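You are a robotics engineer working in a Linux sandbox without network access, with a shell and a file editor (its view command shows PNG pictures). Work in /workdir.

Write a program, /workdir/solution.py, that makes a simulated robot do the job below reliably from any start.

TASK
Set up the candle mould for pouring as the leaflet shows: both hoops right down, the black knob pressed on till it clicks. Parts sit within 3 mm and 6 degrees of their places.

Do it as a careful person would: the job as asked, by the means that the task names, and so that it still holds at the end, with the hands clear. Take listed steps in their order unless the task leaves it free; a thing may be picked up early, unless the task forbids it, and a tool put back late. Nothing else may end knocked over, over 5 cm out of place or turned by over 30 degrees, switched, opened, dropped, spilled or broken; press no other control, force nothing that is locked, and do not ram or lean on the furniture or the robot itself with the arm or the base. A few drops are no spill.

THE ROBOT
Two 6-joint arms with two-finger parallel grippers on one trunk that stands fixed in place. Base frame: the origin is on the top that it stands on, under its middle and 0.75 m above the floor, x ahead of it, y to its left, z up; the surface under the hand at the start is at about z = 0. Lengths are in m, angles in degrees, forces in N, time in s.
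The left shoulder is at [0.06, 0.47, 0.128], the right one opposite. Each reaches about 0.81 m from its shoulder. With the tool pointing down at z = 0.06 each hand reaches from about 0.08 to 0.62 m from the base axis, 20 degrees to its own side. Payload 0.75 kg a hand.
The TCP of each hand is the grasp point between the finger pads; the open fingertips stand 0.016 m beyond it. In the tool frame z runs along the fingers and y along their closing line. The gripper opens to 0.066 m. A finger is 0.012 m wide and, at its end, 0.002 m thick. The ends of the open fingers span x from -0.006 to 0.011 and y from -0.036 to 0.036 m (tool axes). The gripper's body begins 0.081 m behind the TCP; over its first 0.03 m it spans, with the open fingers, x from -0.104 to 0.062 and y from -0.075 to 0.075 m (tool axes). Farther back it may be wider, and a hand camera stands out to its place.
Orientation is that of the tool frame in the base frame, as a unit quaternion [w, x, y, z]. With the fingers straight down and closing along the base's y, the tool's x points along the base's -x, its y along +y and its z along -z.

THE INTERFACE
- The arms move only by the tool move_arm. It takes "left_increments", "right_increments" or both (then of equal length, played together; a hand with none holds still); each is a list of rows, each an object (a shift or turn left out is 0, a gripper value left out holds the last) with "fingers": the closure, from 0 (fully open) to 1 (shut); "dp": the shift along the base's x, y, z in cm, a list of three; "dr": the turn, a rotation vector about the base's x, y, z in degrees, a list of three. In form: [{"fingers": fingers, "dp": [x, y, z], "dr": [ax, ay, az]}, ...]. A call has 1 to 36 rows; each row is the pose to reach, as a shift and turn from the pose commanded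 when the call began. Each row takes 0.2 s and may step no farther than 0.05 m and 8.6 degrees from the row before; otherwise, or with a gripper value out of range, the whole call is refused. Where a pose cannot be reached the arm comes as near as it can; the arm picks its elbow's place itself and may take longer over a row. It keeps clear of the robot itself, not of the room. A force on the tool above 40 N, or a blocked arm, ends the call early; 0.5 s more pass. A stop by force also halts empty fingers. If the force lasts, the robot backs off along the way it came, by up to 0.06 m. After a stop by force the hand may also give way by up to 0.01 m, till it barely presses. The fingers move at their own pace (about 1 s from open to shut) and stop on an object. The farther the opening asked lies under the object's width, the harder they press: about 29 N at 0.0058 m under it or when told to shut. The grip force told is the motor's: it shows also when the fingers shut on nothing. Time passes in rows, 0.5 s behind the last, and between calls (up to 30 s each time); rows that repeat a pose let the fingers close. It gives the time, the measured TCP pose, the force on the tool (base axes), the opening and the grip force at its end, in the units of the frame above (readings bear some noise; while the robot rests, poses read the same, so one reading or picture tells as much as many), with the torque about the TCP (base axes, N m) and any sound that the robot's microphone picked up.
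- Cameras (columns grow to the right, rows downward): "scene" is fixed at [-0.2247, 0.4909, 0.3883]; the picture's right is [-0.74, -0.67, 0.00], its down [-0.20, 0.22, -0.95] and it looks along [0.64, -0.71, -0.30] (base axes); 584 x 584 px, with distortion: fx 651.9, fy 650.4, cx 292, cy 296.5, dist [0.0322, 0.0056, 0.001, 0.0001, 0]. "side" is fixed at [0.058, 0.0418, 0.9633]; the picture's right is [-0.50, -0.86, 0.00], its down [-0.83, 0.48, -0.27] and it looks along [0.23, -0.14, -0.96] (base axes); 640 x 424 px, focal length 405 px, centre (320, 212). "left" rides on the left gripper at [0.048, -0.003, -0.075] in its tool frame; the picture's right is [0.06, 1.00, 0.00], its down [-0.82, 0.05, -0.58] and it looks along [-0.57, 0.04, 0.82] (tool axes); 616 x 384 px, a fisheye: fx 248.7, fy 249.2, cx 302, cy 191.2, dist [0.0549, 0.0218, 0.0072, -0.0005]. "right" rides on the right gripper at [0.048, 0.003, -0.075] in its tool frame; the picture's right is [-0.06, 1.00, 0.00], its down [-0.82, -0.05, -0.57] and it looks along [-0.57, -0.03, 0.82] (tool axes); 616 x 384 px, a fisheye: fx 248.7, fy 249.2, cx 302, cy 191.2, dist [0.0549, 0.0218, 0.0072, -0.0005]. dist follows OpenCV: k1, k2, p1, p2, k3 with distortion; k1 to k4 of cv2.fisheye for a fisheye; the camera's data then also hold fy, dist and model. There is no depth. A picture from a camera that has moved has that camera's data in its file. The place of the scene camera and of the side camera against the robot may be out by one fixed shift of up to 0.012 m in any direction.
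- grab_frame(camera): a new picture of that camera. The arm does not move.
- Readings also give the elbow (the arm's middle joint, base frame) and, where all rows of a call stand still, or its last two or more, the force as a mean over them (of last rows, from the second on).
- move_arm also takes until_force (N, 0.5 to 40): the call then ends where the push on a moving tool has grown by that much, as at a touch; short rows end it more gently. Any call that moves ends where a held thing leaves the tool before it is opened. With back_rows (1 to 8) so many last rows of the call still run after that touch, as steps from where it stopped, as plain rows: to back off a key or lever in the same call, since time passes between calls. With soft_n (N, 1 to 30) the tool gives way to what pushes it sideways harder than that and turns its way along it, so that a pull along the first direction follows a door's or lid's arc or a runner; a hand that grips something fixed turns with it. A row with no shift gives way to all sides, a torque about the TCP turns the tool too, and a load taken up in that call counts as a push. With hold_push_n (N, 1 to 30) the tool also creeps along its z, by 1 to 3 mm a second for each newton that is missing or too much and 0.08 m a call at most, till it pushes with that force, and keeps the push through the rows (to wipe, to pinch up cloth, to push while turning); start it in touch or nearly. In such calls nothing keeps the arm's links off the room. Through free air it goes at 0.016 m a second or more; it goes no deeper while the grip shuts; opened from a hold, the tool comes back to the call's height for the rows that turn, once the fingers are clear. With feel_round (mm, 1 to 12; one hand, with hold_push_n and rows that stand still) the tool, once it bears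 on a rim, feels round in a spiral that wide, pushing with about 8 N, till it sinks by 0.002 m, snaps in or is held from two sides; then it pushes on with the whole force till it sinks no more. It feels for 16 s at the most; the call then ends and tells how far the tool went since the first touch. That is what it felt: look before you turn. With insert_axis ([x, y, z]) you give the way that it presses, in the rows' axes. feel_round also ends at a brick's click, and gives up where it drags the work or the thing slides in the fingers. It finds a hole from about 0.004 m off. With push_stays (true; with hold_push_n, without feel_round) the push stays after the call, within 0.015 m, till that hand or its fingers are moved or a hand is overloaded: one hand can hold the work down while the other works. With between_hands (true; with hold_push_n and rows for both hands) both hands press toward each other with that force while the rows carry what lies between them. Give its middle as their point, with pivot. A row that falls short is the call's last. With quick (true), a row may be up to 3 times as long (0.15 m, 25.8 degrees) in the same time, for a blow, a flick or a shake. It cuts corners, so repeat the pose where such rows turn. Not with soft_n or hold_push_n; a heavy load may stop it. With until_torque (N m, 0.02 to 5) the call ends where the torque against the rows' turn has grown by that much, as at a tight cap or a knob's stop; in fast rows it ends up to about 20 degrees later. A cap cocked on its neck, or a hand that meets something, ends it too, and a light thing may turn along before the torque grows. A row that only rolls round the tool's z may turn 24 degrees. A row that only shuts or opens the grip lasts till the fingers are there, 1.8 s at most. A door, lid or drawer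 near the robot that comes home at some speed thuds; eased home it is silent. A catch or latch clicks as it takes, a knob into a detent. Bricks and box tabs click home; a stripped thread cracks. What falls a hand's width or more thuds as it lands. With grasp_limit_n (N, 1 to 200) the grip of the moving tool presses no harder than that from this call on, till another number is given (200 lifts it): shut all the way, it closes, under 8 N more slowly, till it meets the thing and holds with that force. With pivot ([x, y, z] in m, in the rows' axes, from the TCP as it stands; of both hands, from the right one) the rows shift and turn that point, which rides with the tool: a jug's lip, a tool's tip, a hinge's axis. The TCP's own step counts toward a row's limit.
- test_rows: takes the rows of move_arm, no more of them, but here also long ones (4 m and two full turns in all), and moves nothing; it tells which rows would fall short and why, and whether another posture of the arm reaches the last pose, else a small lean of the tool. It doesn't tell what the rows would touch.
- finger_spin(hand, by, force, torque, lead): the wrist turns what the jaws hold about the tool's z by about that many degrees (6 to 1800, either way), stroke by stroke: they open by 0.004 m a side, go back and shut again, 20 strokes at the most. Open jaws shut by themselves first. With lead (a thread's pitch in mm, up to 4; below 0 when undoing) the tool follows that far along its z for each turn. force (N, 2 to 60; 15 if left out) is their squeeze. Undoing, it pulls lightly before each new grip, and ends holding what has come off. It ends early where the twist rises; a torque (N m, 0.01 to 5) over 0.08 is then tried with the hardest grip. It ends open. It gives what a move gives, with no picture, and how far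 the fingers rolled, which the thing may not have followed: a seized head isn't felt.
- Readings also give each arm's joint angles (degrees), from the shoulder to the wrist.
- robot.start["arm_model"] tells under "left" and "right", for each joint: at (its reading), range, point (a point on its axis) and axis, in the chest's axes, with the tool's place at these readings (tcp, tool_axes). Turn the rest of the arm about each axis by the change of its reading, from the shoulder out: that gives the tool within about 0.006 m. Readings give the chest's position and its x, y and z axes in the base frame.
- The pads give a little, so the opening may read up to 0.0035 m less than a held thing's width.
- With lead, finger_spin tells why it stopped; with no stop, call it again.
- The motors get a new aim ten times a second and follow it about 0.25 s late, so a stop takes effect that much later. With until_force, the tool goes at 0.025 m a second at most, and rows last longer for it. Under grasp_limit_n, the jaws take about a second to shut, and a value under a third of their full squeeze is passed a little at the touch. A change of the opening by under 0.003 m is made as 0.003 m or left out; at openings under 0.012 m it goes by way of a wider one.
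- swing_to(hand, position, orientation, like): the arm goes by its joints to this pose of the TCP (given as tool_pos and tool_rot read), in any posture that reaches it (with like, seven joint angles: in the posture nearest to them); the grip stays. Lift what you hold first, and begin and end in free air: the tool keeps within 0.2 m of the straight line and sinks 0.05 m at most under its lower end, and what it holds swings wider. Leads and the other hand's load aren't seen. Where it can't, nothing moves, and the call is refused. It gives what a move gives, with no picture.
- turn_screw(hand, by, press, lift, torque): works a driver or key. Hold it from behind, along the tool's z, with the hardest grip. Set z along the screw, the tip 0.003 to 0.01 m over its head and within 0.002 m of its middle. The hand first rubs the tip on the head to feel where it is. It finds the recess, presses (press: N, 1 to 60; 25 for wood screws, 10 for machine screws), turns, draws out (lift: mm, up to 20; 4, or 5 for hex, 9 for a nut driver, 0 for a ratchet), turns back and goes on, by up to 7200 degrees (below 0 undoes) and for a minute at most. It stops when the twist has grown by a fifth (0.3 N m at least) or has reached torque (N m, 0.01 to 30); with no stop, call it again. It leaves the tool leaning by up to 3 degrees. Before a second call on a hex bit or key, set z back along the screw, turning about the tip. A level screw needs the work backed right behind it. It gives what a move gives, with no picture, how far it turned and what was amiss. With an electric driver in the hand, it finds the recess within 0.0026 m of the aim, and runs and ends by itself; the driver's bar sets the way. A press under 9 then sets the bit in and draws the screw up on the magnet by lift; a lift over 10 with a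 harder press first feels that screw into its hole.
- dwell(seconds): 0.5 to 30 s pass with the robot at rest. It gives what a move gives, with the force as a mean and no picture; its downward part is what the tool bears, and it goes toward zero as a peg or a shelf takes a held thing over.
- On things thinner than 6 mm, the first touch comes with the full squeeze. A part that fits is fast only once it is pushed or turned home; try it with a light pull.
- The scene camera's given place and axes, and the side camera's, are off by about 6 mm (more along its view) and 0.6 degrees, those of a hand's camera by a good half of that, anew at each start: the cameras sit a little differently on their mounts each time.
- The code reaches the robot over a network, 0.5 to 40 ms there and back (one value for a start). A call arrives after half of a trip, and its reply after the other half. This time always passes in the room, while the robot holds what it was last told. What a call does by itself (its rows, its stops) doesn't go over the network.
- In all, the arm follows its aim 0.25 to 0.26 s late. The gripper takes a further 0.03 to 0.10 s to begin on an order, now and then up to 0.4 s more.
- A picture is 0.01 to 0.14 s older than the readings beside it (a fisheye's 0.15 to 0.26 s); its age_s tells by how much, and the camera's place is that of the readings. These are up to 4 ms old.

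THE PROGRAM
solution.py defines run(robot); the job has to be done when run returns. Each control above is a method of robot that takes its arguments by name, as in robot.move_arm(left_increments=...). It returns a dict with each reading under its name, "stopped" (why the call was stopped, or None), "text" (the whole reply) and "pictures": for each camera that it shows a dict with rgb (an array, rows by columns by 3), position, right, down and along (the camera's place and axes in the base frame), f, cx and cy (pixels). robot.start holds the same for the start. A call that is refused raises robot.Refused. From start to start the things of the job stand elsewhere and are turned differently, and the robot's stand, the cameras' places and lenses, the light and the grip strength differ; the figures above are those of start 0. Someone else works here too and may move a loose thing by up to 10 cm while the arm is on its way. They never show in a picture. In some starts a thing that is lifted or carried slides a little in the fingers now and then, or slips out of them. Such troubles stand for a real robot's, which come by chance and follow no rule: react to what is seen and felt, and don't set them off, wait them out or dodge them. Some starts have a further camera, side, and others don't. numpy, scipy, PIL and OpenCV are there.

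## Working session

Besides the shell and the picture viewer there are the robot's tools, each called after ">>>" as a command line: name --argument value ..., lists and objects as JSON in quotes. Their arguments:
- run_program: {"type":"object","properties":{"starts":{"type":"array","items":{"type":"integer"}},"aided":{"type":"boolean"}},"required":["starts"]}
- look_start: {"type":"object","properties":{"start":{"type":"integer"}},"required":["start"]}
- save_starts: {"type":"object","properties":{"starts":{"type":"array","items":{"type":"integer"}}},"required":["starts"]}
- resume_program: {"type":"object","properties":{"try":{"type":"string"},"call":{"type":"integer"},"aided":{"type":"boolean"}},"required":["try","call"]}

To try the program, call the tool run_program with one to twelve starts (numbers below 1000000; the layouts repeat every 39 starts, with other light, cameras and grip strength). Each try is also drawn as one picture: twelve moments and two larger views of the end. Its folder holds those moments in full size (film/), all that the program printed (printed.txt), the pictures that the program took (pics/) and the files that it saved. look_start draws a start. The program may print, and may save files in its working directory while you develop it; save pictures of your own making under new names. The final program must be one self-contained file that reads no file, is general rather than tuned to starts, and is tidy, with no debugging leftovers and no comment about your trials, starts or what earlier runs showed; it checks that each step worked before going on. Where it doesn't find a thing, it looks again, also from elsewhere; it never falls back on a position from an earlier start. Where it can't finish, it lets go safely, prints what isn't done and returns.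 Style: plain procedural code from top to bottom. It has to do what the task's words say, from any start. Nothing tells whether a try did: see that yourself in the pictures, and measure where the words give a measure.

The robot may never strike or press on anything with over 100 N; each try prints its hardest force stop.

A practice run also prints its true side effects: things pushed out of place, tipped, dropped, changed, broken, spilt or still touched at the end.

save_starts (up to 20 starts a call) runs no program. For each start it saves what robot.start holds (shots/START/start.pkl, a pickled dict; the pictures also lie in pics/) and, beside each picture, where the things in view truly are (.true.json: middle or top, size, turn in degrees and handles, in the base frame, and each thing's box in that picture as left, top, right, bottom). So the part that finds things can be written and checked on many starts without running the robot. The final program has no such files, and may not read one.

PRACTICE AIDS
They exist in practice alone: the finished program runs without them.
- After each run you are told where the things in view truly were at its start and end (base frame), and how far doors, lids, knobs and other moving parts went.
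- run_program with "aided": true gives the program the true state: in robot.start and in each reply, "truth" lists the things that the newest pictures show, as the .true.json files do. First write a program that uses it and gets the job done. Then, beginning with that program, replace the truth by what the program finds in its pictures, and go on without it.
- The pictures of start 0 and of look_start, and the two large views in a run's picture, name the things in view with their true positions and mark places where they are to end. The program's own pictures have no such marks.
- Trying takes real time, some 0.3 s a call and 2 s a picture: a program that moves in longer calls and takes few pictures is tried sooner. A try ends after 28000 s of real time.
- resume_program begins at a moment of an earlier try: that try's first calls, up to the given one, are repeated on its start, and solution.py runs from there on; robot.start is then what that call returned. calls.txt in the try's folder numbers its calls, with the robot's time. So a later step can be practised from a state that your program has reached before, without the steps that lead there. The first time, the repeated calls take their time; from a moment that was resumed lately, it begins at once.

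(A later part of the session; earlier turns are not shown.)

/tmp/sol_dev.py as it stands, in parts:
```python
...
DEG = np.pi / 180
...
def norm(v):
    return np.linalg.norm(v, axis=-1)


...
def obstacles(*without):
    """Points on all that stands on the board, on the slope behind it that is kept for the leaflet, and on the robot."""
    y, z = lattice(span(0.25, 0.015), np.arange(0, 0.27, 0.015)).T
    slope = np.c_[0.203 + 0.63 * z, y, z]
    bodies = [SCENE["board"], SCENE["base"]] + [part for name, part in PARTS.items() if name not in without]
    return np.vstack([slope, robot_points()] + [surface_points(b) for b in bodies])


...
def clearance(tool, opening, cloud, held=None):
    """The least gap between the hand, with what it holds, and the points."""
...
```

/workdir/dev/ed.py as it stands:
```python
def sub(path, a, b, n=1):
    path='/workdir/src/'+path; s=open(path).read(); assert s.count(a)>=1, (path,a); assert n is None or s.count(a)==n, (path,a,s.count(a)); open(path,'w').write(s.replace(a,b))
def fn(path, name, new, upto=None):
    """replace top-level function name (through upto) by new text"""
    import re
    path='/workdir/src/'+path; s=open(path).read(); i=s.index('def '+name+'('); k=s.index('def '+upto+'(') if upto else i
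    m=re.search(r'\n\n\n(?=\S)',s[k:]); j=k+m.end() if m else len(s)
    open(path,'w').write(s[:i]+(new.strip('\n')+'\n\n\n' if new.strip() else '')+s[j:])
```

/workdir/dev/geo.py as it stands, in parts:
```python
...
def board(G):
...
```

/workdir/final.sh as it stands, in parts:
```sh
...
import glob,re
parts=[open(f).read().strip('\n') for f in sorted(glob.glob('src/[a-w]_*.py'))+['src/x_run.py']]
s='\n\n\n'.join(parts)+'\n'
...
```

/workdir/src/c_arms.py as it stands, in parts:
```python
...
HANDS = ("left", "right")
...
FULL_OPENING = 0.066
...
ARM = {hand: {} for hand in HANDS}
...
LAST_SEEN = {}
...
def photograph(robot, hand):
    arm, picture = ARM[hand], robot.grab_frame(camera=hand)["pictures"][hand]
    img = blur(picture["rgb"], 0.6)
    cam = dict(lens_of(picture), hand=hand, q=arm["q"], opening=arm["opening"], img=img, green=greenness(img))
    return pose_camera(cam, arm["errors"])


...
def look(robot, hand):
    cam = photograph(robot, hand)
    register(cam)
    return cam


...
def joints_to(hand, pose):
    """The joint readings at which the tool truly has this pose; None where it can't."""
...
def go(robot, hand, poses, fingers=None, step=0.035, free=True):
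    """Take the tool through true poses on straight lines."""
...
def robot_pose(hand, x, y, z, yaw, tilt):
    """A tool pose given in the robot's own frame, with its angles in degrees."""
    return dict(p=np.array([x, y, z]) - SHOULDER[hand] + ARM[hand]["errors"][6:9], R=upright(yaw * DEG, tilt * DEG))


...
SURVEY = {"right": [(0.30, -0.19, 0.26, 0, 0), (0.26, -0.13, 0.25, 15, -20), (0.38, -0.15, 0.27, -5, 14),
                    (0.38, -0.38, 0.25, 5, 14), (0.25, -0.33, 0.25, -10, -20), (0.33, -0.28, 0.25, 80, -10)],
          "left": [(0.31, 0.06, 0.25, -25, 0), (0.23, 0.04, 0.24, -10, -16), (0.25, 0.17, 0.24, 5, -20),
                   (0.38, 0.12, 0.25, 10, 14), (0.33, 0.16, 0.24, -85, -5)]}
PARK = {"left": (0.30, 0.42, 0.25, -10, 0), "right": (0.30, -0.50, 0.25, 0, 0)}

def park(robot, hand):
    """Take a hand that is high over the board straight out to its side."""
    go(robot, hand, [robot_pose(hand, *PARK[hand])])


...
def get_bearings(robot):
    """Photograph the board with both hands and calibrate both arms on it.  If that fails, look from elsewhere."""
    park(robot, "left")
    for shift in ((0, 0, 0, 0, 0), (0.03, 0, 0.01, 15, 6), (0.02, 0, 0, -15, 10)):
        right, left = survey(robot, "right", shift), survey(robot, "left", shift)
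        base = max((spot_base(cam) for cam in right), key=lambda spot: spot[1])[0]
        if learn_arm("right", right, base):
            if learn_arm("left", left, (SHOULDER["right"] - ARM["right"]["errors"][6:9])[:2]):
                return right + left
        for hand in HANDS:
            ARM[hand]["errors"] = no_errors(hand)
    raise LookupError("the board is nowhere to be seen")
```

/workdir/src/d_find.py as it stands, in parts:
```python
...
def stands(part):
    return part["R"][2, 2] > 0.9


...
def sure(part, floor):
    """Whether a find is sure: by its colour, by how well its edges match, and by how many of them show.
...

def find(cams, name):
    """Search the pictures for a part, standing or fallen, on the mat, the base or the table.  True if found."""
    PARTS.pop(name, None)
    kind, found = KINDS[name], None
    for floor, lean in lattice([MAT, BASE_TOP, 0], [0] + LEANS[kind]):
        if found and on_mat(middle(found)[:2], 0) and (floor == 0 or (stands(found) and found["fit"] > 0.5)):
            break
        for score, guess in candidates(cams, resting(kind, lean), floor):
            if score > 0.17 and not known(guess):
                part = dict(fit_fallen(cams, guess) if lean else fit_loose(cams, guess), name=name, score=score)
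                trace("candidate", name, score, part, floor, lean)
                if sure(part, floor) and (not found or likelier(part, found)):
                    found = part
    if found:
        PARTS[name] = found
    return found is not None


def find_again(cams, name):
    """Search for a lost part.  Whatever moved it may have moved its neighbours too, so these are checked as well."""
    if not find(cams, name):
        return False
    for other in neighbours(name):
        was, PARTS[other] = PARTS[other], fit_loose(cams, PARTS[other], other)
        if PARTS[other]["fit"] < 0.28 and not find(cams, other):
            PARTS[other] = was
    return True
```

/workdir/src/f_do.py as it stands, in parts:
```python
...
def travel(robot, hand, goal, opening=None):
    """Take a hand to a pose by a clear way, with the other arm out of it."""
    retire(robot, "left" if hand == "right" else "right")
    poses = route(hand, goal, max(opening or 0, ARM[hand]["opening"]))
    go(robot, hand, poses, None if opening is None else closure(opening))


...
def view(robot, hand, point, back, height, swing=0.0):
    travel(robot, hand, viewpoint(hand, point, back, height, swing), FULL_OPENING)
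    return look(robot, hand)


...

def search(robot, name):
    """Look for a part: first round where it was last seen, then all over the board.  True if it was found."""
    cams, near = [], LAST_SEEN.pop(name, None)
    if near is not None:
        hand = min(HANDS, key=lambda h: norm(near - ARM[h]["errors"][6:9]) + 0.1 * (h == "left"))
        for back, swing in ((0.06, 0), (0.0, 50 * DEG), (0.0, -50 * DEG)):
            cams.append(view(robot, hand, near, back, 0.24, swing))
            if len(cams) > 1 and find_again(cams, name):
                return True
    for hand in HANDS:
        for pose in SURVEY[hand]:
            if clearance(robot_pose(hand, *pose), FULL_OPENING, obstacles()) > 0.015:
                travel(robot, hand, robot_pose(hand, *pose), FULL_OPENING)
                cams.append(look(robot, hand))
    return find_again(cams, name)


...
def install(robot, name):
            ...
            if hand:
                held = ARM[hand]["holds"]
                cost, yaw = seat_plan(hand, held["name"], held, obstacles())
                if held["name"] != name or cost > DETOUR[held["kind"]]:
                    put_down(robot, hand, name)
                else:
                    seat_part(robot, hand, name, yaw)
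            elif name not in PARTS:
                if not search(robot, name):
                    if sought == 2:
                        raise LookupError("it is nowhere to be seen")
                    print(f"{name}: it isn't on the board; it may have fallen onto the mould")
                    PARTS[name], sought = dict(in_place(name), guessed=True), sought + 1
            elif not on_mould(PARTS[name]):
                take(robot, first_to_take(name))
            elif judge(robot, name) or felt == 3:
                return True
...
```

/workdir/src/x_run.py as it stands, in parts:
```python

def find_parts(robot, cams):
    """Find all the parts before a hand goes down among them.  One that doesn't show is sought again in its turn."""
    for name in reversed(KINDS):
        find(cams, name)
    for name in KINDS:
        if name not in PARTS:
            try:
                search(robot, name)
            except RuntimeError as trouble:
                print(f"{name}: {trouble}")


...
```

```bash
cd /workdir; python3 - <<'E'
import sys; sys.path.insert(0,'dev')
from ed import *
sub('c_arms.py','''PARK = {"left"''','''SURVEY_SHIFTS = [(0, 0, 0, 0, 0), (0.03, 0, 0.01, 15, 6), (0.02, 0, 0, -15, 10)]
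PARK = {"left"''')
fn('c_arms.py','survey','''
def survey_poses(hand, shift):
    poses = [robot_pose(hand, *np.add(pose, shift)) for pose in SURVEY[hand]]
    return [pose for pose in poses if joints_to(hand, pose) is not None]


def survey(robot, hand, shift):
    cams = []
    for pose in survey_poses(hand, shift):
        go(robot, hand, [pose], fingers=0)
        cams.append(photograph(robot, hand))
    park(robot, hand)
    return cams
''')
sub('c_arms.py','for shift in ((0, 0, 0, 0, 0), (0.03, 0, 0.01, 15, 6), (0.02, 0, 0, -15, 10)):','for shift in SURVEY_SHIFTS:')
fn('d_find.py','sure','''
def sureness(part, floor):
    """Over 1 for a sure find: by its colour, by how well its edges match, and by how many of them show.

    A lying half may mirror what is beside it, so that its edges hardly show; but nothing else has its colour and size.
    """
    plenty = dict(pin=200, half=200, bar=100, knob=40).get(part["kind"], 150)
    evidence = part["score"] * part["fit"] * min(1, part["support"] / plenty)
    by_colour = min(part["score"] / 0.6, part["fit"] / 0.2) if part["kind"] == "half" and not stands(part) else 0
    return max(by_colour, min(part["fit"] / 0.28, evidence / (0.125 if floor else 0.18)))
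''')
sub('d_find.py','if sure(part, floor) and','if sureness(part, floor) > bar and')
sub('d_find.py','def find(cams, name):','def find(cams, name, bar=1.0):')
sub('d_find.py','def find_again(cams, name):','def find_again(cams, name, bar=1.0):')
sub('d_find.py','''    if not find(cams, name):
        return False''','''    if not find(cams, name, bar):
        return False''')
sub('d_find.py','sureness(part, floor) > bar','sureness(part, floor) > least')
sub('d_find.py','name, bar=1.0','name, least=1.0',2)
sub('d_find.py','name, bar)','name, least)')
fn('f_do.py','search','''
def search(robot, name, sought=0):
    """Look for a part: first round where it was last seen, then all over the board.  True if it was found.

    The more often it has been sought in vain, the less is asked of a find, and the views differ each time.
    """
    cams, near = [], LAST_SEEN.pop(name, None)
    if near is not None:
        hand = min(HANDS, key=lambda h: norm(near - ARM[h]["errors"][6:9]) + 0.1 * (h == "left"))
        for back, swing in ((0.06, 0), (0.0, 50 * DEG), (0.0, -50 * DEG)):
            cams.append(view(robot, hand, near, back, 0.24, swing))
            if len(cams) > 1 and find_again(cams, name):
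                return True
    for hand in HANDS:
        for pose in survey_poses(hand, SURVEY_SHIFTS[sought]):
            if clearance(pose, FULL_OPENING, obstacles()) > 0.015:
                travel(robot, hand, pose, FULL_OPENING)
                cams.append(look(robot, hand))
    return find_again(cams, name, 0.9 ** sought)
''')
sub('f_do.py','if not search(robot, name):','if not search(robot, name, sought):')
sub('x_run.py','xxx','yyy') if False else None
sub('f_do.py' if 'def find_parts' in open('src/f_do.py').read() else 'x_run.py','''                search(robot, name)
''','''                search(robot, name, 1)
''')
E
./build.sh; python3 dev/unused.py; cd dev; export OMP_NUM_THREADS=1; sed -n 30,60p plan39.py; time python3 plan39.py 2>&1 | cut -c1-220 | tail -42
```

```text
unused globals {'standing', '_copy', '_resume'}
lattice UNDEFINED {'axes'}
obstacles UNDEFINED {'without'}
route shadows {'known'}
_note UNDEFINED {'a'}
print UNDEFINED {'a'}
trace UNDEFINED {'a'}
run UNDEFINED {'_Rec', 'traceback'}
_say UNDEFINED {'a'}
_npic unused {'k', 'r'}
_resume unused {'robot'}
        if name in S.PARTS:
          try:
            for k in range(4):
                cost,h,held=S.take_plan(name,S.PARTS[name],S.obstacles(name),S.HANDS,2)
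                if h is None: out+=' NONE'; break
                tilt=np.degrees(np.arccos(-held['R'][2,2])); out+=f' {h[0].upper()}'+(f'{tilt:.0f}' if tilt>1 else '')+(f'({cost:.1f})' if cost%3>.7 or cost>6 else '')+('w' if held['width']<.004 else '')+('n' if held['opening']-held['width']<.0085 else '')
                hv=S.hover(S.PARTS[name],held)
                if not S.in_sight(h,hv,S.PARTS[name]['p']): out+='v'; trav(h,S.viewpoint(h,S.PARTS[name]['p'],.05,.2),.066)
                trav(h,hv,held['opening']); move(h,S.raised(S.tool_for(S.PARTS.pop(name),held),.02)); S.ARM[h]['holds']=held=dict(held,name=name)
                c,yaw=S.seat_plan(h,name,held,S.obstacles(name))
                if c<=S.DETOUR[kind]:
                    trav(h,S.over_base(h,S.SEATS[name]['clear'],yaw,(55 if kind=="half" else 0,0)),held['width']); S.ARM[h]['holds']=None
                    se=S.SEATS[name]; S.PARTS[name]=dict(S.body(S.SHAPES[kind],S.UP*se['rest']*1e-3,S.rz(yaw)),kind=kind,name=name)
                    move(h,S.tool_for(dict(p=S.UP*se['stages'][-1]*1e-3,R=S.rz(yaw)),held)); S.withdraw(None,h); trav("right",S.viewpoint("right",S.PARTS[name]["p"],.09,.16 if se["rest"]<100 else .21,-35*S.DEG),.066); trav("right",S.viewpoint("right",S.PARTS[name]["p"],.09,.16 if se["rest"]<100 else .21,35*S.DEG),.066); break
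                pl=S.rest_plan(h,held,name); trav(h,S.raised(S.tool_for(S.landing(pl,held),held),.02),held['width']); S.ARM[h]['holds']=None; S.PARTS[name]=dict(pl,name=name); move(h,S.hover(pl,held))
          except Exception as e:
            import traceback; out+=' ERR '+str(e)[:40]+str([(f.name,f.lineno) for f in traceback.extract_tb(e.__traceback__)]); S.ARM[h]['holds']=None; move(h,S.robot_pose(h,*S.PARK[h]))
        else: out+=' -'
        se=S.SEATS[name]; S.PARTS[name]=dict(S.body(S.SHAPES[kind],S.UP*se['rest']*1e-3,S.rz(np.radians(se.get('yaws',[0])[0]))),kind=kind,name=name)
    return out+' %.0fs'%(time.time()-t0)
if __name__=='__main__':
    with Pool(2) as p:
        for o in p.imap(one,[int(a) for a in sys.argv[1:]] or [n for n in range(39) if n!=36]): print(o)
 0 | R10 | L R | R | R | R | R | R(2.2) | L R 7s
 1 | R20(0.7) | R | L R | R | R | R | R | R20(0.7) 5s
 2 | R | R | R | R | R | R | R | L R 6s
 3 | R | R(1.7) | R | R | R | R10 | R | R20 8s
 4 | R | L R | R | R | R | R | R | L R 14s
 5 | R20(0.7) | L R | L R | R | R | R | R | L R 6s
 6 | R30(1.5) | R | L R | R | R | R | R | L R 6s
 7 | R40(2.4) | R | R | R | R | R | R | L R 10s
 8 | R40(2.5) | L R | R | R | R | R20(0.8) | R | L R 8s
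 9 | R20(0.7) | L R | R | R | R | R | R(1.9) | L R 7s
10 | R30(1.1) | R | L R | R | R | R | R | L R 5s
11 | R20(0.7) | L R | R | R | R | R | R | L R 6s
12 | R20(0.7) | R | L R | R | R | R | R | L R 5s
13 | R30(1.5) | R(0.7) | R | R | R | R | R | L R 5s
14 | R80(17.3)v | R | L R | R | R | R | R | L R 7s
15 | R10 | L R | R | R | R | R | R | L R 7s
16 | R | L R | R | R | R | R | R(1.6) | L R 9s
17 | R20(0.7) | L R | R | R | R | R | R | L10 R 8s
18 | R20(0.7) | L R | R | R | R | R20(1.1) | R | L R 10s
19 | R20(0.7) | R | L R | R | R | R20(1.0) | R | L R 7s
20 | R | R | L R | R | R | R | R | L R 5s
21 | R30(1.1) | L R | R | R | R | R | R | L R 7s
22 | R80(9.6)v | R(1.0) | R | R | R | R | R | L R 9s
23 | R | L R | R | R | R | R30(1.9) | R | L R 6s
24 | R30(1.6) | L R | R | R | R | R30(1.8) | R | L R 8s
25 | R10 | R | R | R | R | R | R(0.9) | L R 6s
26 | R30(1.1) | R | R | R | R | R | R | L R 7s
27 | R10 | L R | R | R | R | R10 | R | L R 8s
28 | R20(0.7) | R(1.4) | L R | R | R | R | R | L R 6s
29 | R20(0.7) | L R | R | R | R | R30(1.1) | R | L R 6s
30 | R20(0.7) | L R | L R | R | R | R | R | L R 6s
31 | R10 | R | R | R | R | R | R | L R 5s
32 | R70(8.1)v | L R | R | R | R | R | R | L R 8s
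33 | R10 | R(1.1) | R | R | R | R | R | L R 7s
34 | R10 | L R | R | R | R | R40(1.9) | R | L R 7s
35 | R20(0.8) | R | L R | R | R | R | R | L R 6s
37 | R10 | L R | L R | R | R | R10 | R(2.3) | L R 6s
38 | R40(2.4) | R(1.5) | L R | R | R | R | R | L R 6s
real	2m12.331s
user	4m21.673s
sys	0m0.165s
```

```bash
cd /workdir; ls; wc -l src/*; cat final.sh build.sh; grep -n "known" src/*.py
```

```text
__pycache__
build.sh
dev
final.sh
mkresume.sh
pics
runs
shots
solution.py
src
src_016
src_018
src_019
src_020
src_022
src_025
src_028
start0
  260 src/a_shapes.py
  270 src/b_vision.py
  368 src/c_arms.py
  229 src/d_find.py
  351 src/e_plan.py
  398 src/f_do.py
   40 src/x_run.py
    4 src/x_survey.py
   52 src/z_dev.py
 1972 total
#!/bin/bash
cd /workdir; python3 - <<'PY'
import glob,re
parts=[open(f).read().strip('\n') for f in sorted(glob.glob('src/[a-w]_*.py'))+['src/x_run.py']]
s='\n\n\n'.join(parts)+'\n'
s=re.sub(r'^ +trace\(.*\)\n','',s,flags=re.M)
open('solution.py','w').write(s)
PY
#!/bin/bash
cd /workdir; cat src/[a-w]_*.py src/${1:-x_run}.py src/z_dev.py > solution.py
src/c_arms.py:83:    """Set up each arm as the readings have it, before anything is known of the board."""
src/d_find.py:196:def known(guess):
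src/d_find.py:197:    """Whether a candidate is where another part is known to be."""
src/d_find.py:209:            if score > 0.17 and not known(guess):
src/e_plan.py:210:    ways, known = ways_between(hand, start, goal), {}
src/e_plan.py:214:            for a, b in sorted(legs, key=lambda leg: (id(leg[0]), id(leg[1])) not in known):
src/e_plan.py:215:                if (id(a), id(b)) not in known:
src/e_plan.py:216:                    known[id(a), id(b)] = leeway(a, b)
src/e_plan.py:217:                if known[id(a), id(b)] < margin:
```

```bash
cd /workdir; cat src/a_shapes.py src/b_vision.py
```

```text
"""Assemble the candle mould: pin, two halves, both hoops, collar, bar and knob.

All places are in the board's frame: the origin is on the table under the middle of the
mould base, x points away from the robot, y to its left and z up.  Shapes are given in mm,
everything else in metres and radians.
"""
import cv2
import numpy as np
from scipy.linalg import block_diag
from scipy.spatial import ConvexHull, cKDTree
from scipy.spatial.transform import Rotation

MM = 0.001
DEG = np.pi / 180
UP = np.array([0.0, 0.0, 1.0])


# ---------------------------------------------------------------- geometry

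def rx(a):
    return np.array([[1, 0, 0], [0, np.cos(a), -np.sin(a)], [0, np.sin(a), np.cos(a)]])


def ry(a):
    return np.array([[np.cos(a), 0, np.sin(a)], [0, 1, 0], [-np.sin(a), 0, np.cos(a)]])


def rz(a):
    return np.array([[np.cos(a), -np.sin(a), 0], [np.sin(a), np.cos(a), 0], [0, 0, 1]])


def turn(vector):
    return Rotation.from_rotvec(vector).as_matrix()


def rotvec(R):
    return Rotation.from_matrix(R).as_rotvec()


def norm(v):
    return np.linalg.norm(v, axis=-1)


def wrap(angle):
    return (angle + np.pi) % (2 * np.pi) - np.pi


def hull(points, tone, lines=()):
    """A convex solid; lines are those of its edges that show in a picture."""
    points = np.array(points, float) * MM
    mid = points.mean(0)
    return dict(planes=np.unique(ConvexHull(points).equations.round(9), axis=0), tone=tone,
                lines=list(np.array(lines, float) * MM), mid=mid, size=norm(points - mid).max())


def box(x0, x1, y0, y1, z0, z1, tone, lines=None):
    corners = [(x, y, z) for x in (x0, x1) for y in (y0, y1) for z in (z0, z1)]
    if lines is None:
        lines = [(corners[i], corners[i | b]) for i in range(8) for b in (1, 2, 4) if not i & b]
    return hull(corners, tone, lines)


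def lathe(profile, tone, at=(0, 0), half=False):
    """A solid of revolution from (radius, height) pairs; a half one lies on the side of +x."""
    P = np.array(profile, float) * MM
    low, high = P[:, 1].min(), P[:, 1].max()
    at = np.r_[at, 0] * MM
    lines = [np.array([(0, s * a[0], a[1]), (0, s * b[0], b[1])])
             for s in (-1, 1) for a, b in zip(P, np.roll(P, -1, 0)) if half]
    return dict(profile=P, lines=lines, tone=tone, at=at, half=half,
                mid=at + UP * (low + high) / 2, size=np.hypot(P[:, 0].max(), (high - low) / 2))


def body(solids, p=(0, 0, 0), R=np.eye(3)):
    return dict(solids=solids, p=np.array(p, float), R=np.array(R, float))


def world(b, X):
    return np.asarray(X) @ b["R"].T + b["p"]


def local(b, X):
    return (np.asarray(X) - b["p"]) @ b["R"]


def carried(frame, b):
    """The body b, given in the frame's axes, in the board's."""
    return dict(b, p=world(frame, b["p"]), R=frame["R"] @ b["R"])


def relative(frame, b):
    """The body b, given in the board's axes, in the frame's."""
    return dict(b, p=local(frame, b["p"]), R=frame["R"].T @ b["R"])


def turned(b, R, pivot, shift=0):
    return dict(b, R=R @ b["R"], p=pivot + R @ (b["p"] - pivot) + shift)


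def lathe_hits(s, o, d):
    o = o - s["at"]
    P, Q = s["profile"], np.roll(s["profile"], -1, 0)
    dx, dy, dz = d[:, 0:1], d[:, 1:2], d[:, 2:3] + 1e-12
    flat = P[:, 1] == Q[:, 1]
    t = (P[flat, 1] - o[2]) / dz
    r = np.hypot(o[0] + t * dx, o[1] + t * dy)
    hits = [np.where((r - P[flat, 0]) * (r - Q[flat, 0]) <= 0, t, np.inf)]
    walls = ~flat & (P[:, 0] + Q[:, 0] > 0)
    A, B = P[walls], Q[walls]
    slope = (B[:, 0] - A[:, 0]) / (B[:, 1] - A[:, 1])
    r0 = A[:, 0] + slope * (o[2] - A[:, 1])
    a = dx * dx + dy * dy - (slope * dz) ** 2 + 1e-15
    b = o[0] * dx + o[1] * dy - r0 * slope * dz
    disc = b * b - a * (o[0] ** 2 + o[1] ** 2 - r0 * r0)
    for sign in (-1, 1):
        t = (-b + sign * np.sqrt(np.maximum(disc, 0))) / a
        z = o[2] + t * dz
        hits.append(np.where((disc >= 0) & ((z - A[:, 1]) * (z - B[:, 1]) <= 0), t, np.inf))
    t = np.hstack(hits)
    t[t <= 0] = np.inf
    if s["half"]:
        t[o[0] + np.minimum(t, 99) * dx < 0] = np.inf
        cut = -o[0] / (dx + 1e-12)
        r, z = np.abs(o[1] + cut * dy), o[2] + cut * dz
        crossed = ((A[:, 1] > z) != (B[:, 1] > z)) & (r < A[:, 0] + slope * (z - A[:, 1]))
        inside = crossed.sum(1, keepdims=True) % 2 == 1
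        t = np.hstack([t, np.where(inside & (cut > 0), cut, np.inf)])
    return t.min(1)


def hull_hits(s, o, d):
    n, c = s["planes"][:, :3], s["planes"][:, 3]
    facing = d @ n.T
    t = -(n @ o + c) / np.where(facing == 0, 1e-12, facing)
    enter = np.where(facing < 0, t, 0).max(1)
    leave = np.where(facing >= 0, t, np.inf).min(1)
    return np.where(enter <= leave, enter, np.inf)


def cast(bodies, eye, rays):
    """How far each ray from the eye goes, and the tone of what it meets."""
    depth = np.full(len(rays), np.inf)
    tone = np.full(len(rays), "", dtype="U8")
    for b in bodies:
        o, d = local(b, eye), rays @ b["R"]
        for s in b["solids"]:
            v = s["mid"] - o
            along = d @ v
            near = np.flatnonzero((v @ v - along ** 2 <= (1.01 * s["size"]) ** 2) & (along > -s["size"]))
            if len(near):
                t = (hull_hits if "planes" in s else lathe_hits)(s, o, d[near])
                first = t < depth[near]
                depth[near[first]], tone[near[first]] = t[first], s["tone"]
    return depth, tone


def outline(b, eye, step):
    """Points and tangents along a body's edges and silhouettes, a viewing angle of step apart."""
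    o = local(b, eye)
    points, tangents = [], []
    for s in b["solids"]:
        lines = list(s["lines"])
        gap = step * max(norm(s["mid"] - o), 0.05)
        if "profile" in s:
            e = o - s["at"]
            for (r, z), (r1, z1) in zip(s["profile"], np.roll(s["profile"], -1, 0)):
                if r > 0:
                    n = max(8, int(2 * np.pi * r / gap))
                    a = (np.arange(n) + 0.5) * 2 * np.pi / n
                    a = a[np.cos(a) > 0] if s["half"] else a
                    points.append(np.c_[r * np.cos(a), r * np.sin(a), 0 * a + z] + s["at"])
                    tangents.append(np.c_[-np.sin(a), np.cos(a), 0 * a])
                if z1 > z and r + r1 > 0:
                    c = (r + (r1 - r) / (z1 - z) * (e[2] - z)) / (norm(e[:2]) + 1e-9)
                    for side in (-1, 1) if abs(c) < 1 else ():
                        a = np.arctan2(e[1], e[0]) + side * np.arccos(c)
                        u = np.array([np.cos(a), np.sin(a)])
                        if u[0] > 0 or not s["half"]:
                            lines.append(np.array([np.r_[r * u, z], np.r_[r1 * u, z1]]) + s["at"])
        for A, B in lines:
            length = norm(B - A)
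            n = int(length / gap + 0.5)
            if n:
                points.append(A + np.outer((np.arange(n) + 0.5) / n, B - A))
                tangents.append(np.tile((B - A) / length, (n, 1)))
    return np.vstack(points), np.vstack(tangents)


def surface_points(b):
    """Points over a body's outside, some millimetres apart."""
    points = []
    for s in b["solids"]:
        if "profile" in s:
            for A, B in zip(s["profile"], np.roll(s["profile"], -1, 0)):
                for r, z in np.linspace(A, B, int(norm(B - A) / (7 * MM)) + 1, endpoint=False):
                    a = np.linspace(-1, 1, int(r / (1.2 * MM)) + 3) * (np.pi / 2 if s["half"] else np.pi)
                    points.append(np.c_[r * np.cos(a), r * np.sin(a), 0 * a + z] + s["at"])
        elif s["tone"] != "green":
            points += [np.linspace(A, B, int(norm(B - A) / (7 * MM)) + 2) for A, B in s["lines"]]
    return world(b, np.vstack(points))


# ---------------------------------------------------------------- the kit's shapes

MAT, BASE_TOP = 9 * MM, 25 * MM
MAT_X, MAT_Y = (-148.5, 189), (-379, 379)
STANDS = [(70, 130, 24, 24, 21), (50, -225, 9, 12, 16)]
PEGS = [(-40, 138, 8.8, 18.8), (-40, 223, 8.8, 18.8), (70, 230, 2.3, 15), (50, -225, 2.8, 22)]


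def loop(corners, z):
    return [((*a, z), (*b, z)) for a, b in zip(corners, corners[1:] + corners[:1])]


def board_solids():
    rim = [(MAT_X[i], MAT_Y[j]) for i, j in ((0, 0), (1, 0), (1, 1), (0, 1))]
    solids = [box(*MAT_X, *MAT_Y, 8.5, 8.8, "green", loop(rim, 9.4))]
    for sx, sy in ((1, 1), (1, -1), (-1, 1), (-1, -1)):
        bracket = [(sx * x, sy * y) for x, y in ((61, 61), (33, 61), (33, 53), (53, 53), (53, 33), (61, 33))]
        lines = loop(bracket, 9.4) + loop(bracket, 15) + [((*c, 9.4), (*c, 15)) for c in bracket]
        solids.append(box(sx * 33, sx * 61, sy * 53, sy * 61, 9.4, 15, "wood", lines))
        solids.append(box(sx * 53, sx * 61, sy * 33, sy * 61, 9.4, 15, "wood", []))
    solids += [box(x - w, x + w, y - d, y + d, 9.4, top, "wood") for x, y, w, d, top in STANDS]
    solids += [lathe([(0, 9.4), (r, 9.4), (r, top), (0, top)], "wood", (x, y)) for x, y, r, top in PEGS]
    return solids


BOARD = board_solids()
BASE = [box(-52, 52, -52, 52, 9.4, 25, "black"),
        lathe([(23.8, 25), (31, 25), (31, 35), (25, 35), (23.8, 33)], "black"),
        lathe([(0, 25), (4.1, 25), (0, 25.01)], "hole")]
SHAPES = {
    "pin": [lathe([(0, 0), (3.55, 0), (3.55, 10), (17.3, 10), (17.3, 14), (15.5, 16), (3, 16),
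                   (3, 154.5), (1.5, 156), (0, 156)], "steel")],
    "half": [lathe([(18, 0), (23, 0), (23, 60), (21, 62), (21, 100), (18, 100)], "steel", half=True)],
    "red": [lathe([(24.8, 0), (28.4, 0), (28.4, 16), (24.8, 16), (23.4, 14.2), (23.4, 1.8)], "red")],
    "blue": [lathe([(22.9, 0), (26.5, 0), (26.5, 16), (22.9, 16), (21.5, 14.2), (21.5, 1.8)], "blue")],
    "collar": [lathe([(23, 0), (26, 0), (26, 12), (29, 28), (25.3, 28), (18, 12.5), (18, 12),
                      (21.5, 12), (21.5, 1.5)], "white")],
    "bar": [lathe([(4.5, 0), (8, 0), (8, 14), (4.5, 14), (3.4, 12.5), (3.4, 1.5)], "brass"),
            box(7.4, 33, -6, 6, 0, 6, "brass"), box(-33, -7.4, -6, 6, 0, 6, "brass")],
    "knob": [lathe([(0, 0), (9.9, 0), (9.9, 18), (7, 21), (0, 21)], "black")],
}

# One finger in the tool's axes, with y counted outward from its tip.
FINGER_EDGES = np.array([[(11.0, -0.2, 15.15), (-0.9, -0.2, 15.4)], [(-0.9, -0.2, 15.4), (-26.9, 7.0, -56.9)],
                         [(20.45, 26.7, -42.4), (10.0, 2.8, 11.05)], [(23.25, 8.65, -42.2), (24.5, 17.5, -42.9)],
                         [(13.55, 6.7, -46.8), (18.7, 7.35, -52.3)], [(14.6, 7.7, -55.9), (-2.4, 7.2, -56.1)],
                         [(1.1, 2.2, -5.8), (-18.3, 7.5, -59.4)]])
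FINGER_HULLS = [np.array([(11.3, -0.4, 15.6), (-1, -0.4, 15.6), (11.3, 2, 15.6), (-1, 2, 15.6), (20, 4.5, -42),
                          (21, 27, -42.4), (-27.2, 6.7, -57), (-27.2, 27, -57)]),
                np.array([(x, y, z) for x, z in ((20, -38), (25.5, -43), (27.5, -52), (22, -66), (22, -90),
                                                 (-27, -90), (-27, -58), (0, -40)) for y in (6, 30)])]
FINGERS = {side: [hull(points * [1, side, 1], "finger") for points in FINGER_HULLS] for side in (-1, 1)}


def finger_bodies(tool, opening):
    return [body(FINGERS[side], world(tool, [0, side * opening / 2, 0]), tool["R"]) for side in (-1, 1)]


# ---------------------------------------------------------------- pictures

def project(cam, X):
    Y = local(cam, X)
    r = np.hypot(Y[..., 0], Y[..., 1]) + 1e-12
    t = np.arctan2(r, Y[..., 2])
    t2, k = np.minimum(t, 1.5) ** 2, cam["dist"]
    scale = t * (1 + t2 * (k[0] + t2 * (k[1] + t2 * (k[2] + t2 * k[3])))) / r
    return Y[..., :2] * scale[..., None] * cam["focal"] + cam["centre"]


def rays_of(cam, uv):
    xy = (uv - cam["centre"]) / cam["focal"]
    d, k = norm(xy) + 1e-12, cam["dist"]
    t = d
    for _ in range(12):
        t2 = t * t
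        t = 0.5 * t + 0.5 * d / (1 + t2 * (k[0] + t2 * (k[1] + t2 * (k[2] + t2 * k[3]))))
    return np.concatenate([xy * (np.sin(t) / d)[..., None], np.cos(t)[..., None]], -1) @ cam["R"].T


def in_view(cam, uv):
    return ((uv > 4) & (uv < cam["size"] - 5)).all(-1) & (norm(uv - cam["centre"]) < 295)


def sample(image, uv):
    flat = uv.reshape(-1, 2).astype(np.float32)
    grid = np.vstack([flat, np.zeros((1024 - len(flat) % 1024, 2), np.float32)]).reshape(-1, 1024, 2)
    out = cv2.remap(image, grid, None, cv2.INTER_LINEAR, borderMode=cv2.BORDER_REPLICATE)
    return out.reshape((-1,) + image.shape[2:])[:len(flat)].reshape(uv.shape[:-1] + image.shape[2:])


def blur(image, sigma):
    return cv2.GaussianBlur(image.astype(np.float32), (0, 0), sigma)


def greenness(img):
    """1 on the mat and 0 elsewhere."""
    r, g, b = img.transpose(2, 0, 1)
    excess = np.minimum(g - r, 1.5 * (g - b)) / (g + 15)
    usual = np.median(excess[excess > 0.1]) if (excess > 0.1).sum() > 500 else 0.2
    return np.clip((excess / usual - 0.2) / 0.6, 0, 1).astype(np.float32)


def own_fingers(cam):
    return [carried(cam, finger) for finger in cam["fingers"]]


def select(edges, keep):
    return {key: value[keep] for key, value in edges.items()}


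def face_down(b):
    """Whether a body is a half that lies on its cut faces.  Then its flanks mirror the ground and don't show."""
    return b.get("kind") == "half" and b["R"][2, 0] > 0.8


def seen_edges(cam, b, others, spacing=3.0):
    """The points of a body's edges that this camera sees, with the tones expected on both sides."""
    X, T = outline(b, cam["p"], spacing / cam["focal"][0])
    scene = [b] + others + own_fingers(cam)
    sight = world(b, X) - cam["p"]
    flank = face_down(b) & ((X[:, 0] < 8 * MM) | (np.abs(T[:, 2]) > 0.5))
    keep = np.flatnonzero(in_view(cam, project(cam, world(b, X))) & ~flank)
    distance = norm(sight[keep])
    keep = keep[cast(scene, cam["p"], sight[keep] / distance[:, None])[0] > distance - 0.3 * MM]
    X, T = X[keep], T[keep]
    uv = project(cam, world(b, X))
    along = project(cam, world(b, X + 1e-5 * T)) - uv
    across = along[:, ::-1] * [-1, 1] / (norm(along)[:, None] + 1e-12)
    tone = cast(scene, cam["p"], rays_of(cam, np.vstack([uv - across, uv + across])))[1].reshape(2, -1).T
    to_green = (tone[:, 1] == "green").astype(float) - (tone[:, 0] == "green")
    return select(dict(X=X, uv=uv, across=across, tone=tone, to_green=to_green), (tone != "finger").all(1))


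def colour_steps(cam, edges, reach):
    """The three strongest colour steps across each edge point: their offsets (px) and strengths."""
    s = np.arange(-reach - 1, reach + 1.01, 0.5)
    n = edges["across"]
    line = edges["uv"][:, None] + s[None, :, None] * n[:, None]
    profile = np.mean([sample(cam["img"], line + k * n[:, None, ::-1] * [1, -1]) for k in (-1, 0, 1)], 0)
    step = norm(profile[:, 2:] - profile[:, :-2])
    a, b, c = step[:, :-2], step[:, 1:-1], step[:, 2:]
    peak = np.where((b >= a) & (b > c), b, 0)
    i, k = np.arange(len(n))[:, None], np.argsort(-peak, axis=1)[:, :3]
    offset = s[2:-2][k] + 0.25 * (a - c)[i, k] / np.minimum((a - 2 * b + c)[i, k], -1e-6)
    return np.where(peak[i, k] > 0, offset, 99), peak[i, k] / (3 + 0.04 * profile.mean((1, 2))[:, None])


def green_steps(cam, edges, reach):
    """As colour_steps, but only steps onto the mat count, and only the expected way round."""
    s = np.arange(-reach - 2, reach + 2.01)
    profile = sample(cam["green"], edges["uv"][:, None] + s[None, :, None] * edges["across"][:, None])
    step = (profile[:, 2:] - profile[:, :-2]) * edges["to_green"][:, None]
    a, b, c = step[:, :-2], step[:, 1:-1], step[:, 2:]
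    peak = np.where((b >= a) & (b > c) & (b > 0.2), b, 0)
    k = np.argsort(-peak, axis=1)[:, :3]
    strength = np.take_along_axis(peak, k, 1)
    return np.where(strength > 0, s[2:-2][k], 99), 4 * strength


def match(moved, offset, strength, scale):
    """Pair each edge point with its likeliest step: the distance left and a weight."""
    left = moved[:, None] - offset
    weight = np.minimum(strength / 2, 1) ** 2 / (1 + (left / scale) ** 2) ** 2
    i, k = np.arange(len(left)), weight.argmax(1)
    return left[i, k], weight[i, k]


WIDE = [(green_steps, 40, 16)] * 2
COARSE = [(green_steps, 20, 8), (green_steps, 12, 4), (green_steps, 6, 2)]
NEAR = [(colour_steps, 8, 3)]
FINE = [(colour_steps, 4, 1.5), (colour_steps, 3, 0.8), (colour_steps, 2, 0.8)]


def spread(turns, shifts, turn_axes=np.eye(3), shift_axes=np.eye(3)):
    """A pose's covariance from its spread about (degrees) and along (mm) three axes."""
    axes = block_diag(turn_axes, shift_axes)
    return axes @ np.diag(np.r_[np.ones(3) * turns * DEG, np.ones(3) * shifts * MM] ** 2) @ axes.T


def refine(cams, b, others, cov, stages, pivot=np.zeros(3), prior=None):
    """Fit a body's pose to the edges in the pictures; cov is the prior's, about the body's point pivot."""
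    b, prior, info = dict(b), prior or b, np.linalg.inv(cov)
    for finder, reach, scale in stages:
        found = []
        for cam in cams:
            edges = seen_edges(cam, b, others)
            if finder is green_steps:
                edges = select(edges, edges["to_green"] != 0)
            if len(edges["uv"]):
                found.append((cam, edges, *finder(cam, edges, reach)))
        for _ in range(4):
            centre = world(b, pivot)
            H, weights = info.copy(), np.zeros(0)
            g = info @ np.r_[rotvec(b["R"] @ prior["R"].T), centre - world(prior, pivot)]
            for cam, edges, offset, strength in found:
                W = world(b, edges["X"])
                uv = project(cam, W)
                D = np.stack([((project(cam, W + 1e-5 * a) - uv) * edges["across"]).sum(1) for a in np.eye(3)], 1)
                J = 1e5 * np.c_[np.cross(W - centre, D), D] / max(scale, 1)
                left, weight = match(((uv - edges["uv"]) * edges["across"]).sum(1), offset, strength, scale)
                H += J.T @ (J * weight[:, None])
                g += J.T @ (weight * left) / max(scale, 1)
                weights = np.r_[weights, weight]
            step = -np.linalg.solve(H, g)
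            b["R"] = turn(step[:3]) @ b["R"]
            b["p"] = centre + step[3:] - b["R"] @ pivot
    return dict(b, cov=np.linalg.inv(H), support=weights.sum(), fit=weights.sum() / (len(weights) + 5))


def grain(cam):
    """At each pixel, the direction of the colour step (as a doubled angle), of length 1 where it is clear."""
    if "grain" not in cam:
        img = blur(cam["img"], 0.7)
        gy, gx = np.gradient(img, axis=(0, 1))
        field = np.dstack([(gx * gx - gy * gy).sum(2), 2 * (gx * gy).sum(2)])
        field /= (norm(field) + (2 + 0.02 * img.mean(2)) ** 2)[..., None]
        cam["grain"] = blur(field, 0.6)
    return cam["grain"]


def lattice(*axes):
    return np.stack(np.meshgrid(*axes, indexing="ij"), -1).reshape(-1, len(axes))


def span(reach, step):
    return np.arange(-int(reach / step), int(reach / step) + 1) * step


def best_shift(cams, b, others, pivot, turns, shifts):
    """The body, turned about a point and shifted in that one of these ways which lays it best on the edges."""
    score = np.zeros((len(turns), len(shifts)))
    for cam in cams:
        edges = seen_edges(cam, b, others, 5.0)
        nx, ny = edges["across"].T
        for i, R in enumerate(turn(turns)):
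            uv = project(cam, (world(b, edges["X"]) - pivot) @ R.T + pivot + shifts[:, None])
            score[i] += (sample(grain(cam), uv) * np.c_[nx * nx - ny * ny, 2 * nx * ny]).sum((1, 2))
    i, k = np.unravel_index(score.argmax(), score.shape)
    return turned(b, turn(turns[i]), pivot, shifts[k])


def finger_points(opening, count):
    """Points on both fingers' edges, and the edges' directions; the far ones show only when well open."""
    edges = FINGER_EDGES[:count] * MM
    X = np.vstack([A + np.outer(np.linspace(0.08, 0.92, int(norm(B - A) / (1.2 * MM))), B - A) for A, B in edges])
    T = np.vstack([np.tile(B - A, (int(norm(B - A) / (1.2 * MM)), 1)) for A, B in edges])
    X = X + [0, opening / 2, 0]
    return np.vstack([X, X * [1, -1, 1]]), np.vstack([T, T * [1, -1, 1]])


def fit_mount(cams, mount):
    """Where the camera truly sits on its hand, from the open fingers' edges: its offset and covariance."""
    def pixels(X, x):
        return project(dict(cams[0], R=turn(x[:3]) @ mount["R"], p=mount["p"] + x[3:]), X)

    def edges_at(count, x):
        X, T = finger_points(np.mean([cam["opening"] for cam in cams]), count)
        along = pixels(X + 1e-4 * T, x) - pixels(X, x)
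        return dict(X=X, uv=pixels(X, x), across=along[:, ::-1] * [-1, 1] / norm(along)[:, None])

    dark = blur(np.mean([np.log(cam["img"].max(2) + 10) for cam in cams], 0), 2.0)
    edges = edges_at(3, np.zeros(6))
    outward = edges["across"] * np.repeat([3, -3], len(edges["X"]) // 2)[:, None]
    steps = np.arange(-10, 10.1, 1.25) * MM
    shifts = np.stack(np.meshgrid(steps, steps, steps), -1).reshape(-1, 1, 3)
    uv = pixels(edges["X"] - shifts, np.zeros(6))
    contrast = np.clip(sample(dark, uv + outward) - sample(dark, uv - outward), -0.6, 0.6)
    x = np.r_[0, 0, 0, shifts[(contrast * in_view(cams[0], uv)).sum(1).argmax(), 0]]
    info = np.linalg.inv(spread(0.3, 4))
    for reach, scale in [(6, 2.5)] * 3 + [(4, 1.3)] * 3 + [(3, 0.8)] * 3:
        edges = edges_at(len(FINGER_EDGES), x)
        J = 1e6 * np.array([((pixels(edges["X"], x + 1e-6 * a) - edges["uv"]) * edges["across"]).sum(1)
                            for a in np.eye(6)]).T
        H, g = info.copy(), info @ x
        for cam in cams:
            left, weight = match(np.zeros(len(J)), *colour_steps(cam, edges, reach), scale)
            weight = weight * in_view(cam, edges["uv"]) / len(cams)
            H += J.T @ (J * weight[:, None])
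            g += J.T @ (weight * left)
        x = x - np.linalg.solve(H, g)
    return x, np.linalg.inv(H)


def best_turn(cam, b, pivot):
    """The body, turned about a point by up to 8 degrees so that its outline best matches the mat's."""
    edges = seen_edges(cam, b, [], 5.0)
    edges = select(edges, edges["to_green"] != 0)
    W = world(b, edges["X"])
    moves = np.stack([1e4 * (project(cam, W + 1e-4 * np.cross(a, W - pivot)) - edges["uv"]) for a in np.eye(3)])
    angles = np.arange(-8, 8.1, 0.8) * DEG
    turns = np.stack(np.meshgrid(angles, angles, angles), -1).reshape(-1, 3)
    uv = edges["uv"] + np.tensordot(turns, moves, 1)
    green, side = blur(cam["green"], 2.0), 3 * edges["across"] * edges["to_green"][:, None]
    return turned(b, turn(turns[(sample(green, uv + side) - sample(green, uv - side)).sum(1).argmax()]), pivot)


def plan_view(cam, image, grid, z):
    """The image as it falls on a level plane, and where that plane is in sight."""
    uv = project(cam, np.dstack([grid, np.full(grid.shape[:2], z)]))
    return sample(image, uv), in_view(cam, uv) & (sample(free_of_fingers(cam), uv) > 0.99)


def free_of_fingers(cam):
    if "free" not in cam:
        height, width = cam["green"].shape
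        uv = np.stack(np.meshgrid(np.arange(0.0, width, 4), np.arange(0.0, height, 4)), -1) + 1.5
        free = np.isinf(cast(own_fingers(cam), cam["p"], rays_of(cam, uv).reshape(-1, 3))[0])
        free = cv2.erode(free.reshape(uv.shape[:2]).astype(np.float32), np.ones((3, 3)))
        cam["free"] = cv2.resize(free, (width, height))
    return cam["free"]


def ground_grid(centre, half_x, half_y, step):
    xs, ys = np.arange(-half_x, half_x, step), np.arange(-half_y, half_y, step)
    return np.stack(np.meshgrid(centre[0] + xs, centre[1] + ys, indexing="ij"), -1)


def spot_base(cam):
    """The likeliest place of the base, a square that is not green with mat all round it, and its score."""
    grid = ground_grid(cam["p"], 0.35, 0.4, 4 * MM)
    green, seen = plan_view(cam, cam["green"], grid, 18 * MM)
    value = ((2 * green - 1) * seen).astype(np.float32)
    inner, gap, outer = (cv2.boxFilter(value, -1, (n, n), normalize=False) for n in (25, 31, 41))
    score = (outer - gap) / (41 ** 2 - 31 ** 2) - inner / 25 ** 2
    best = np.unravel_index(score.argmax(), score.shape)
    return grid[best], score[best]
```

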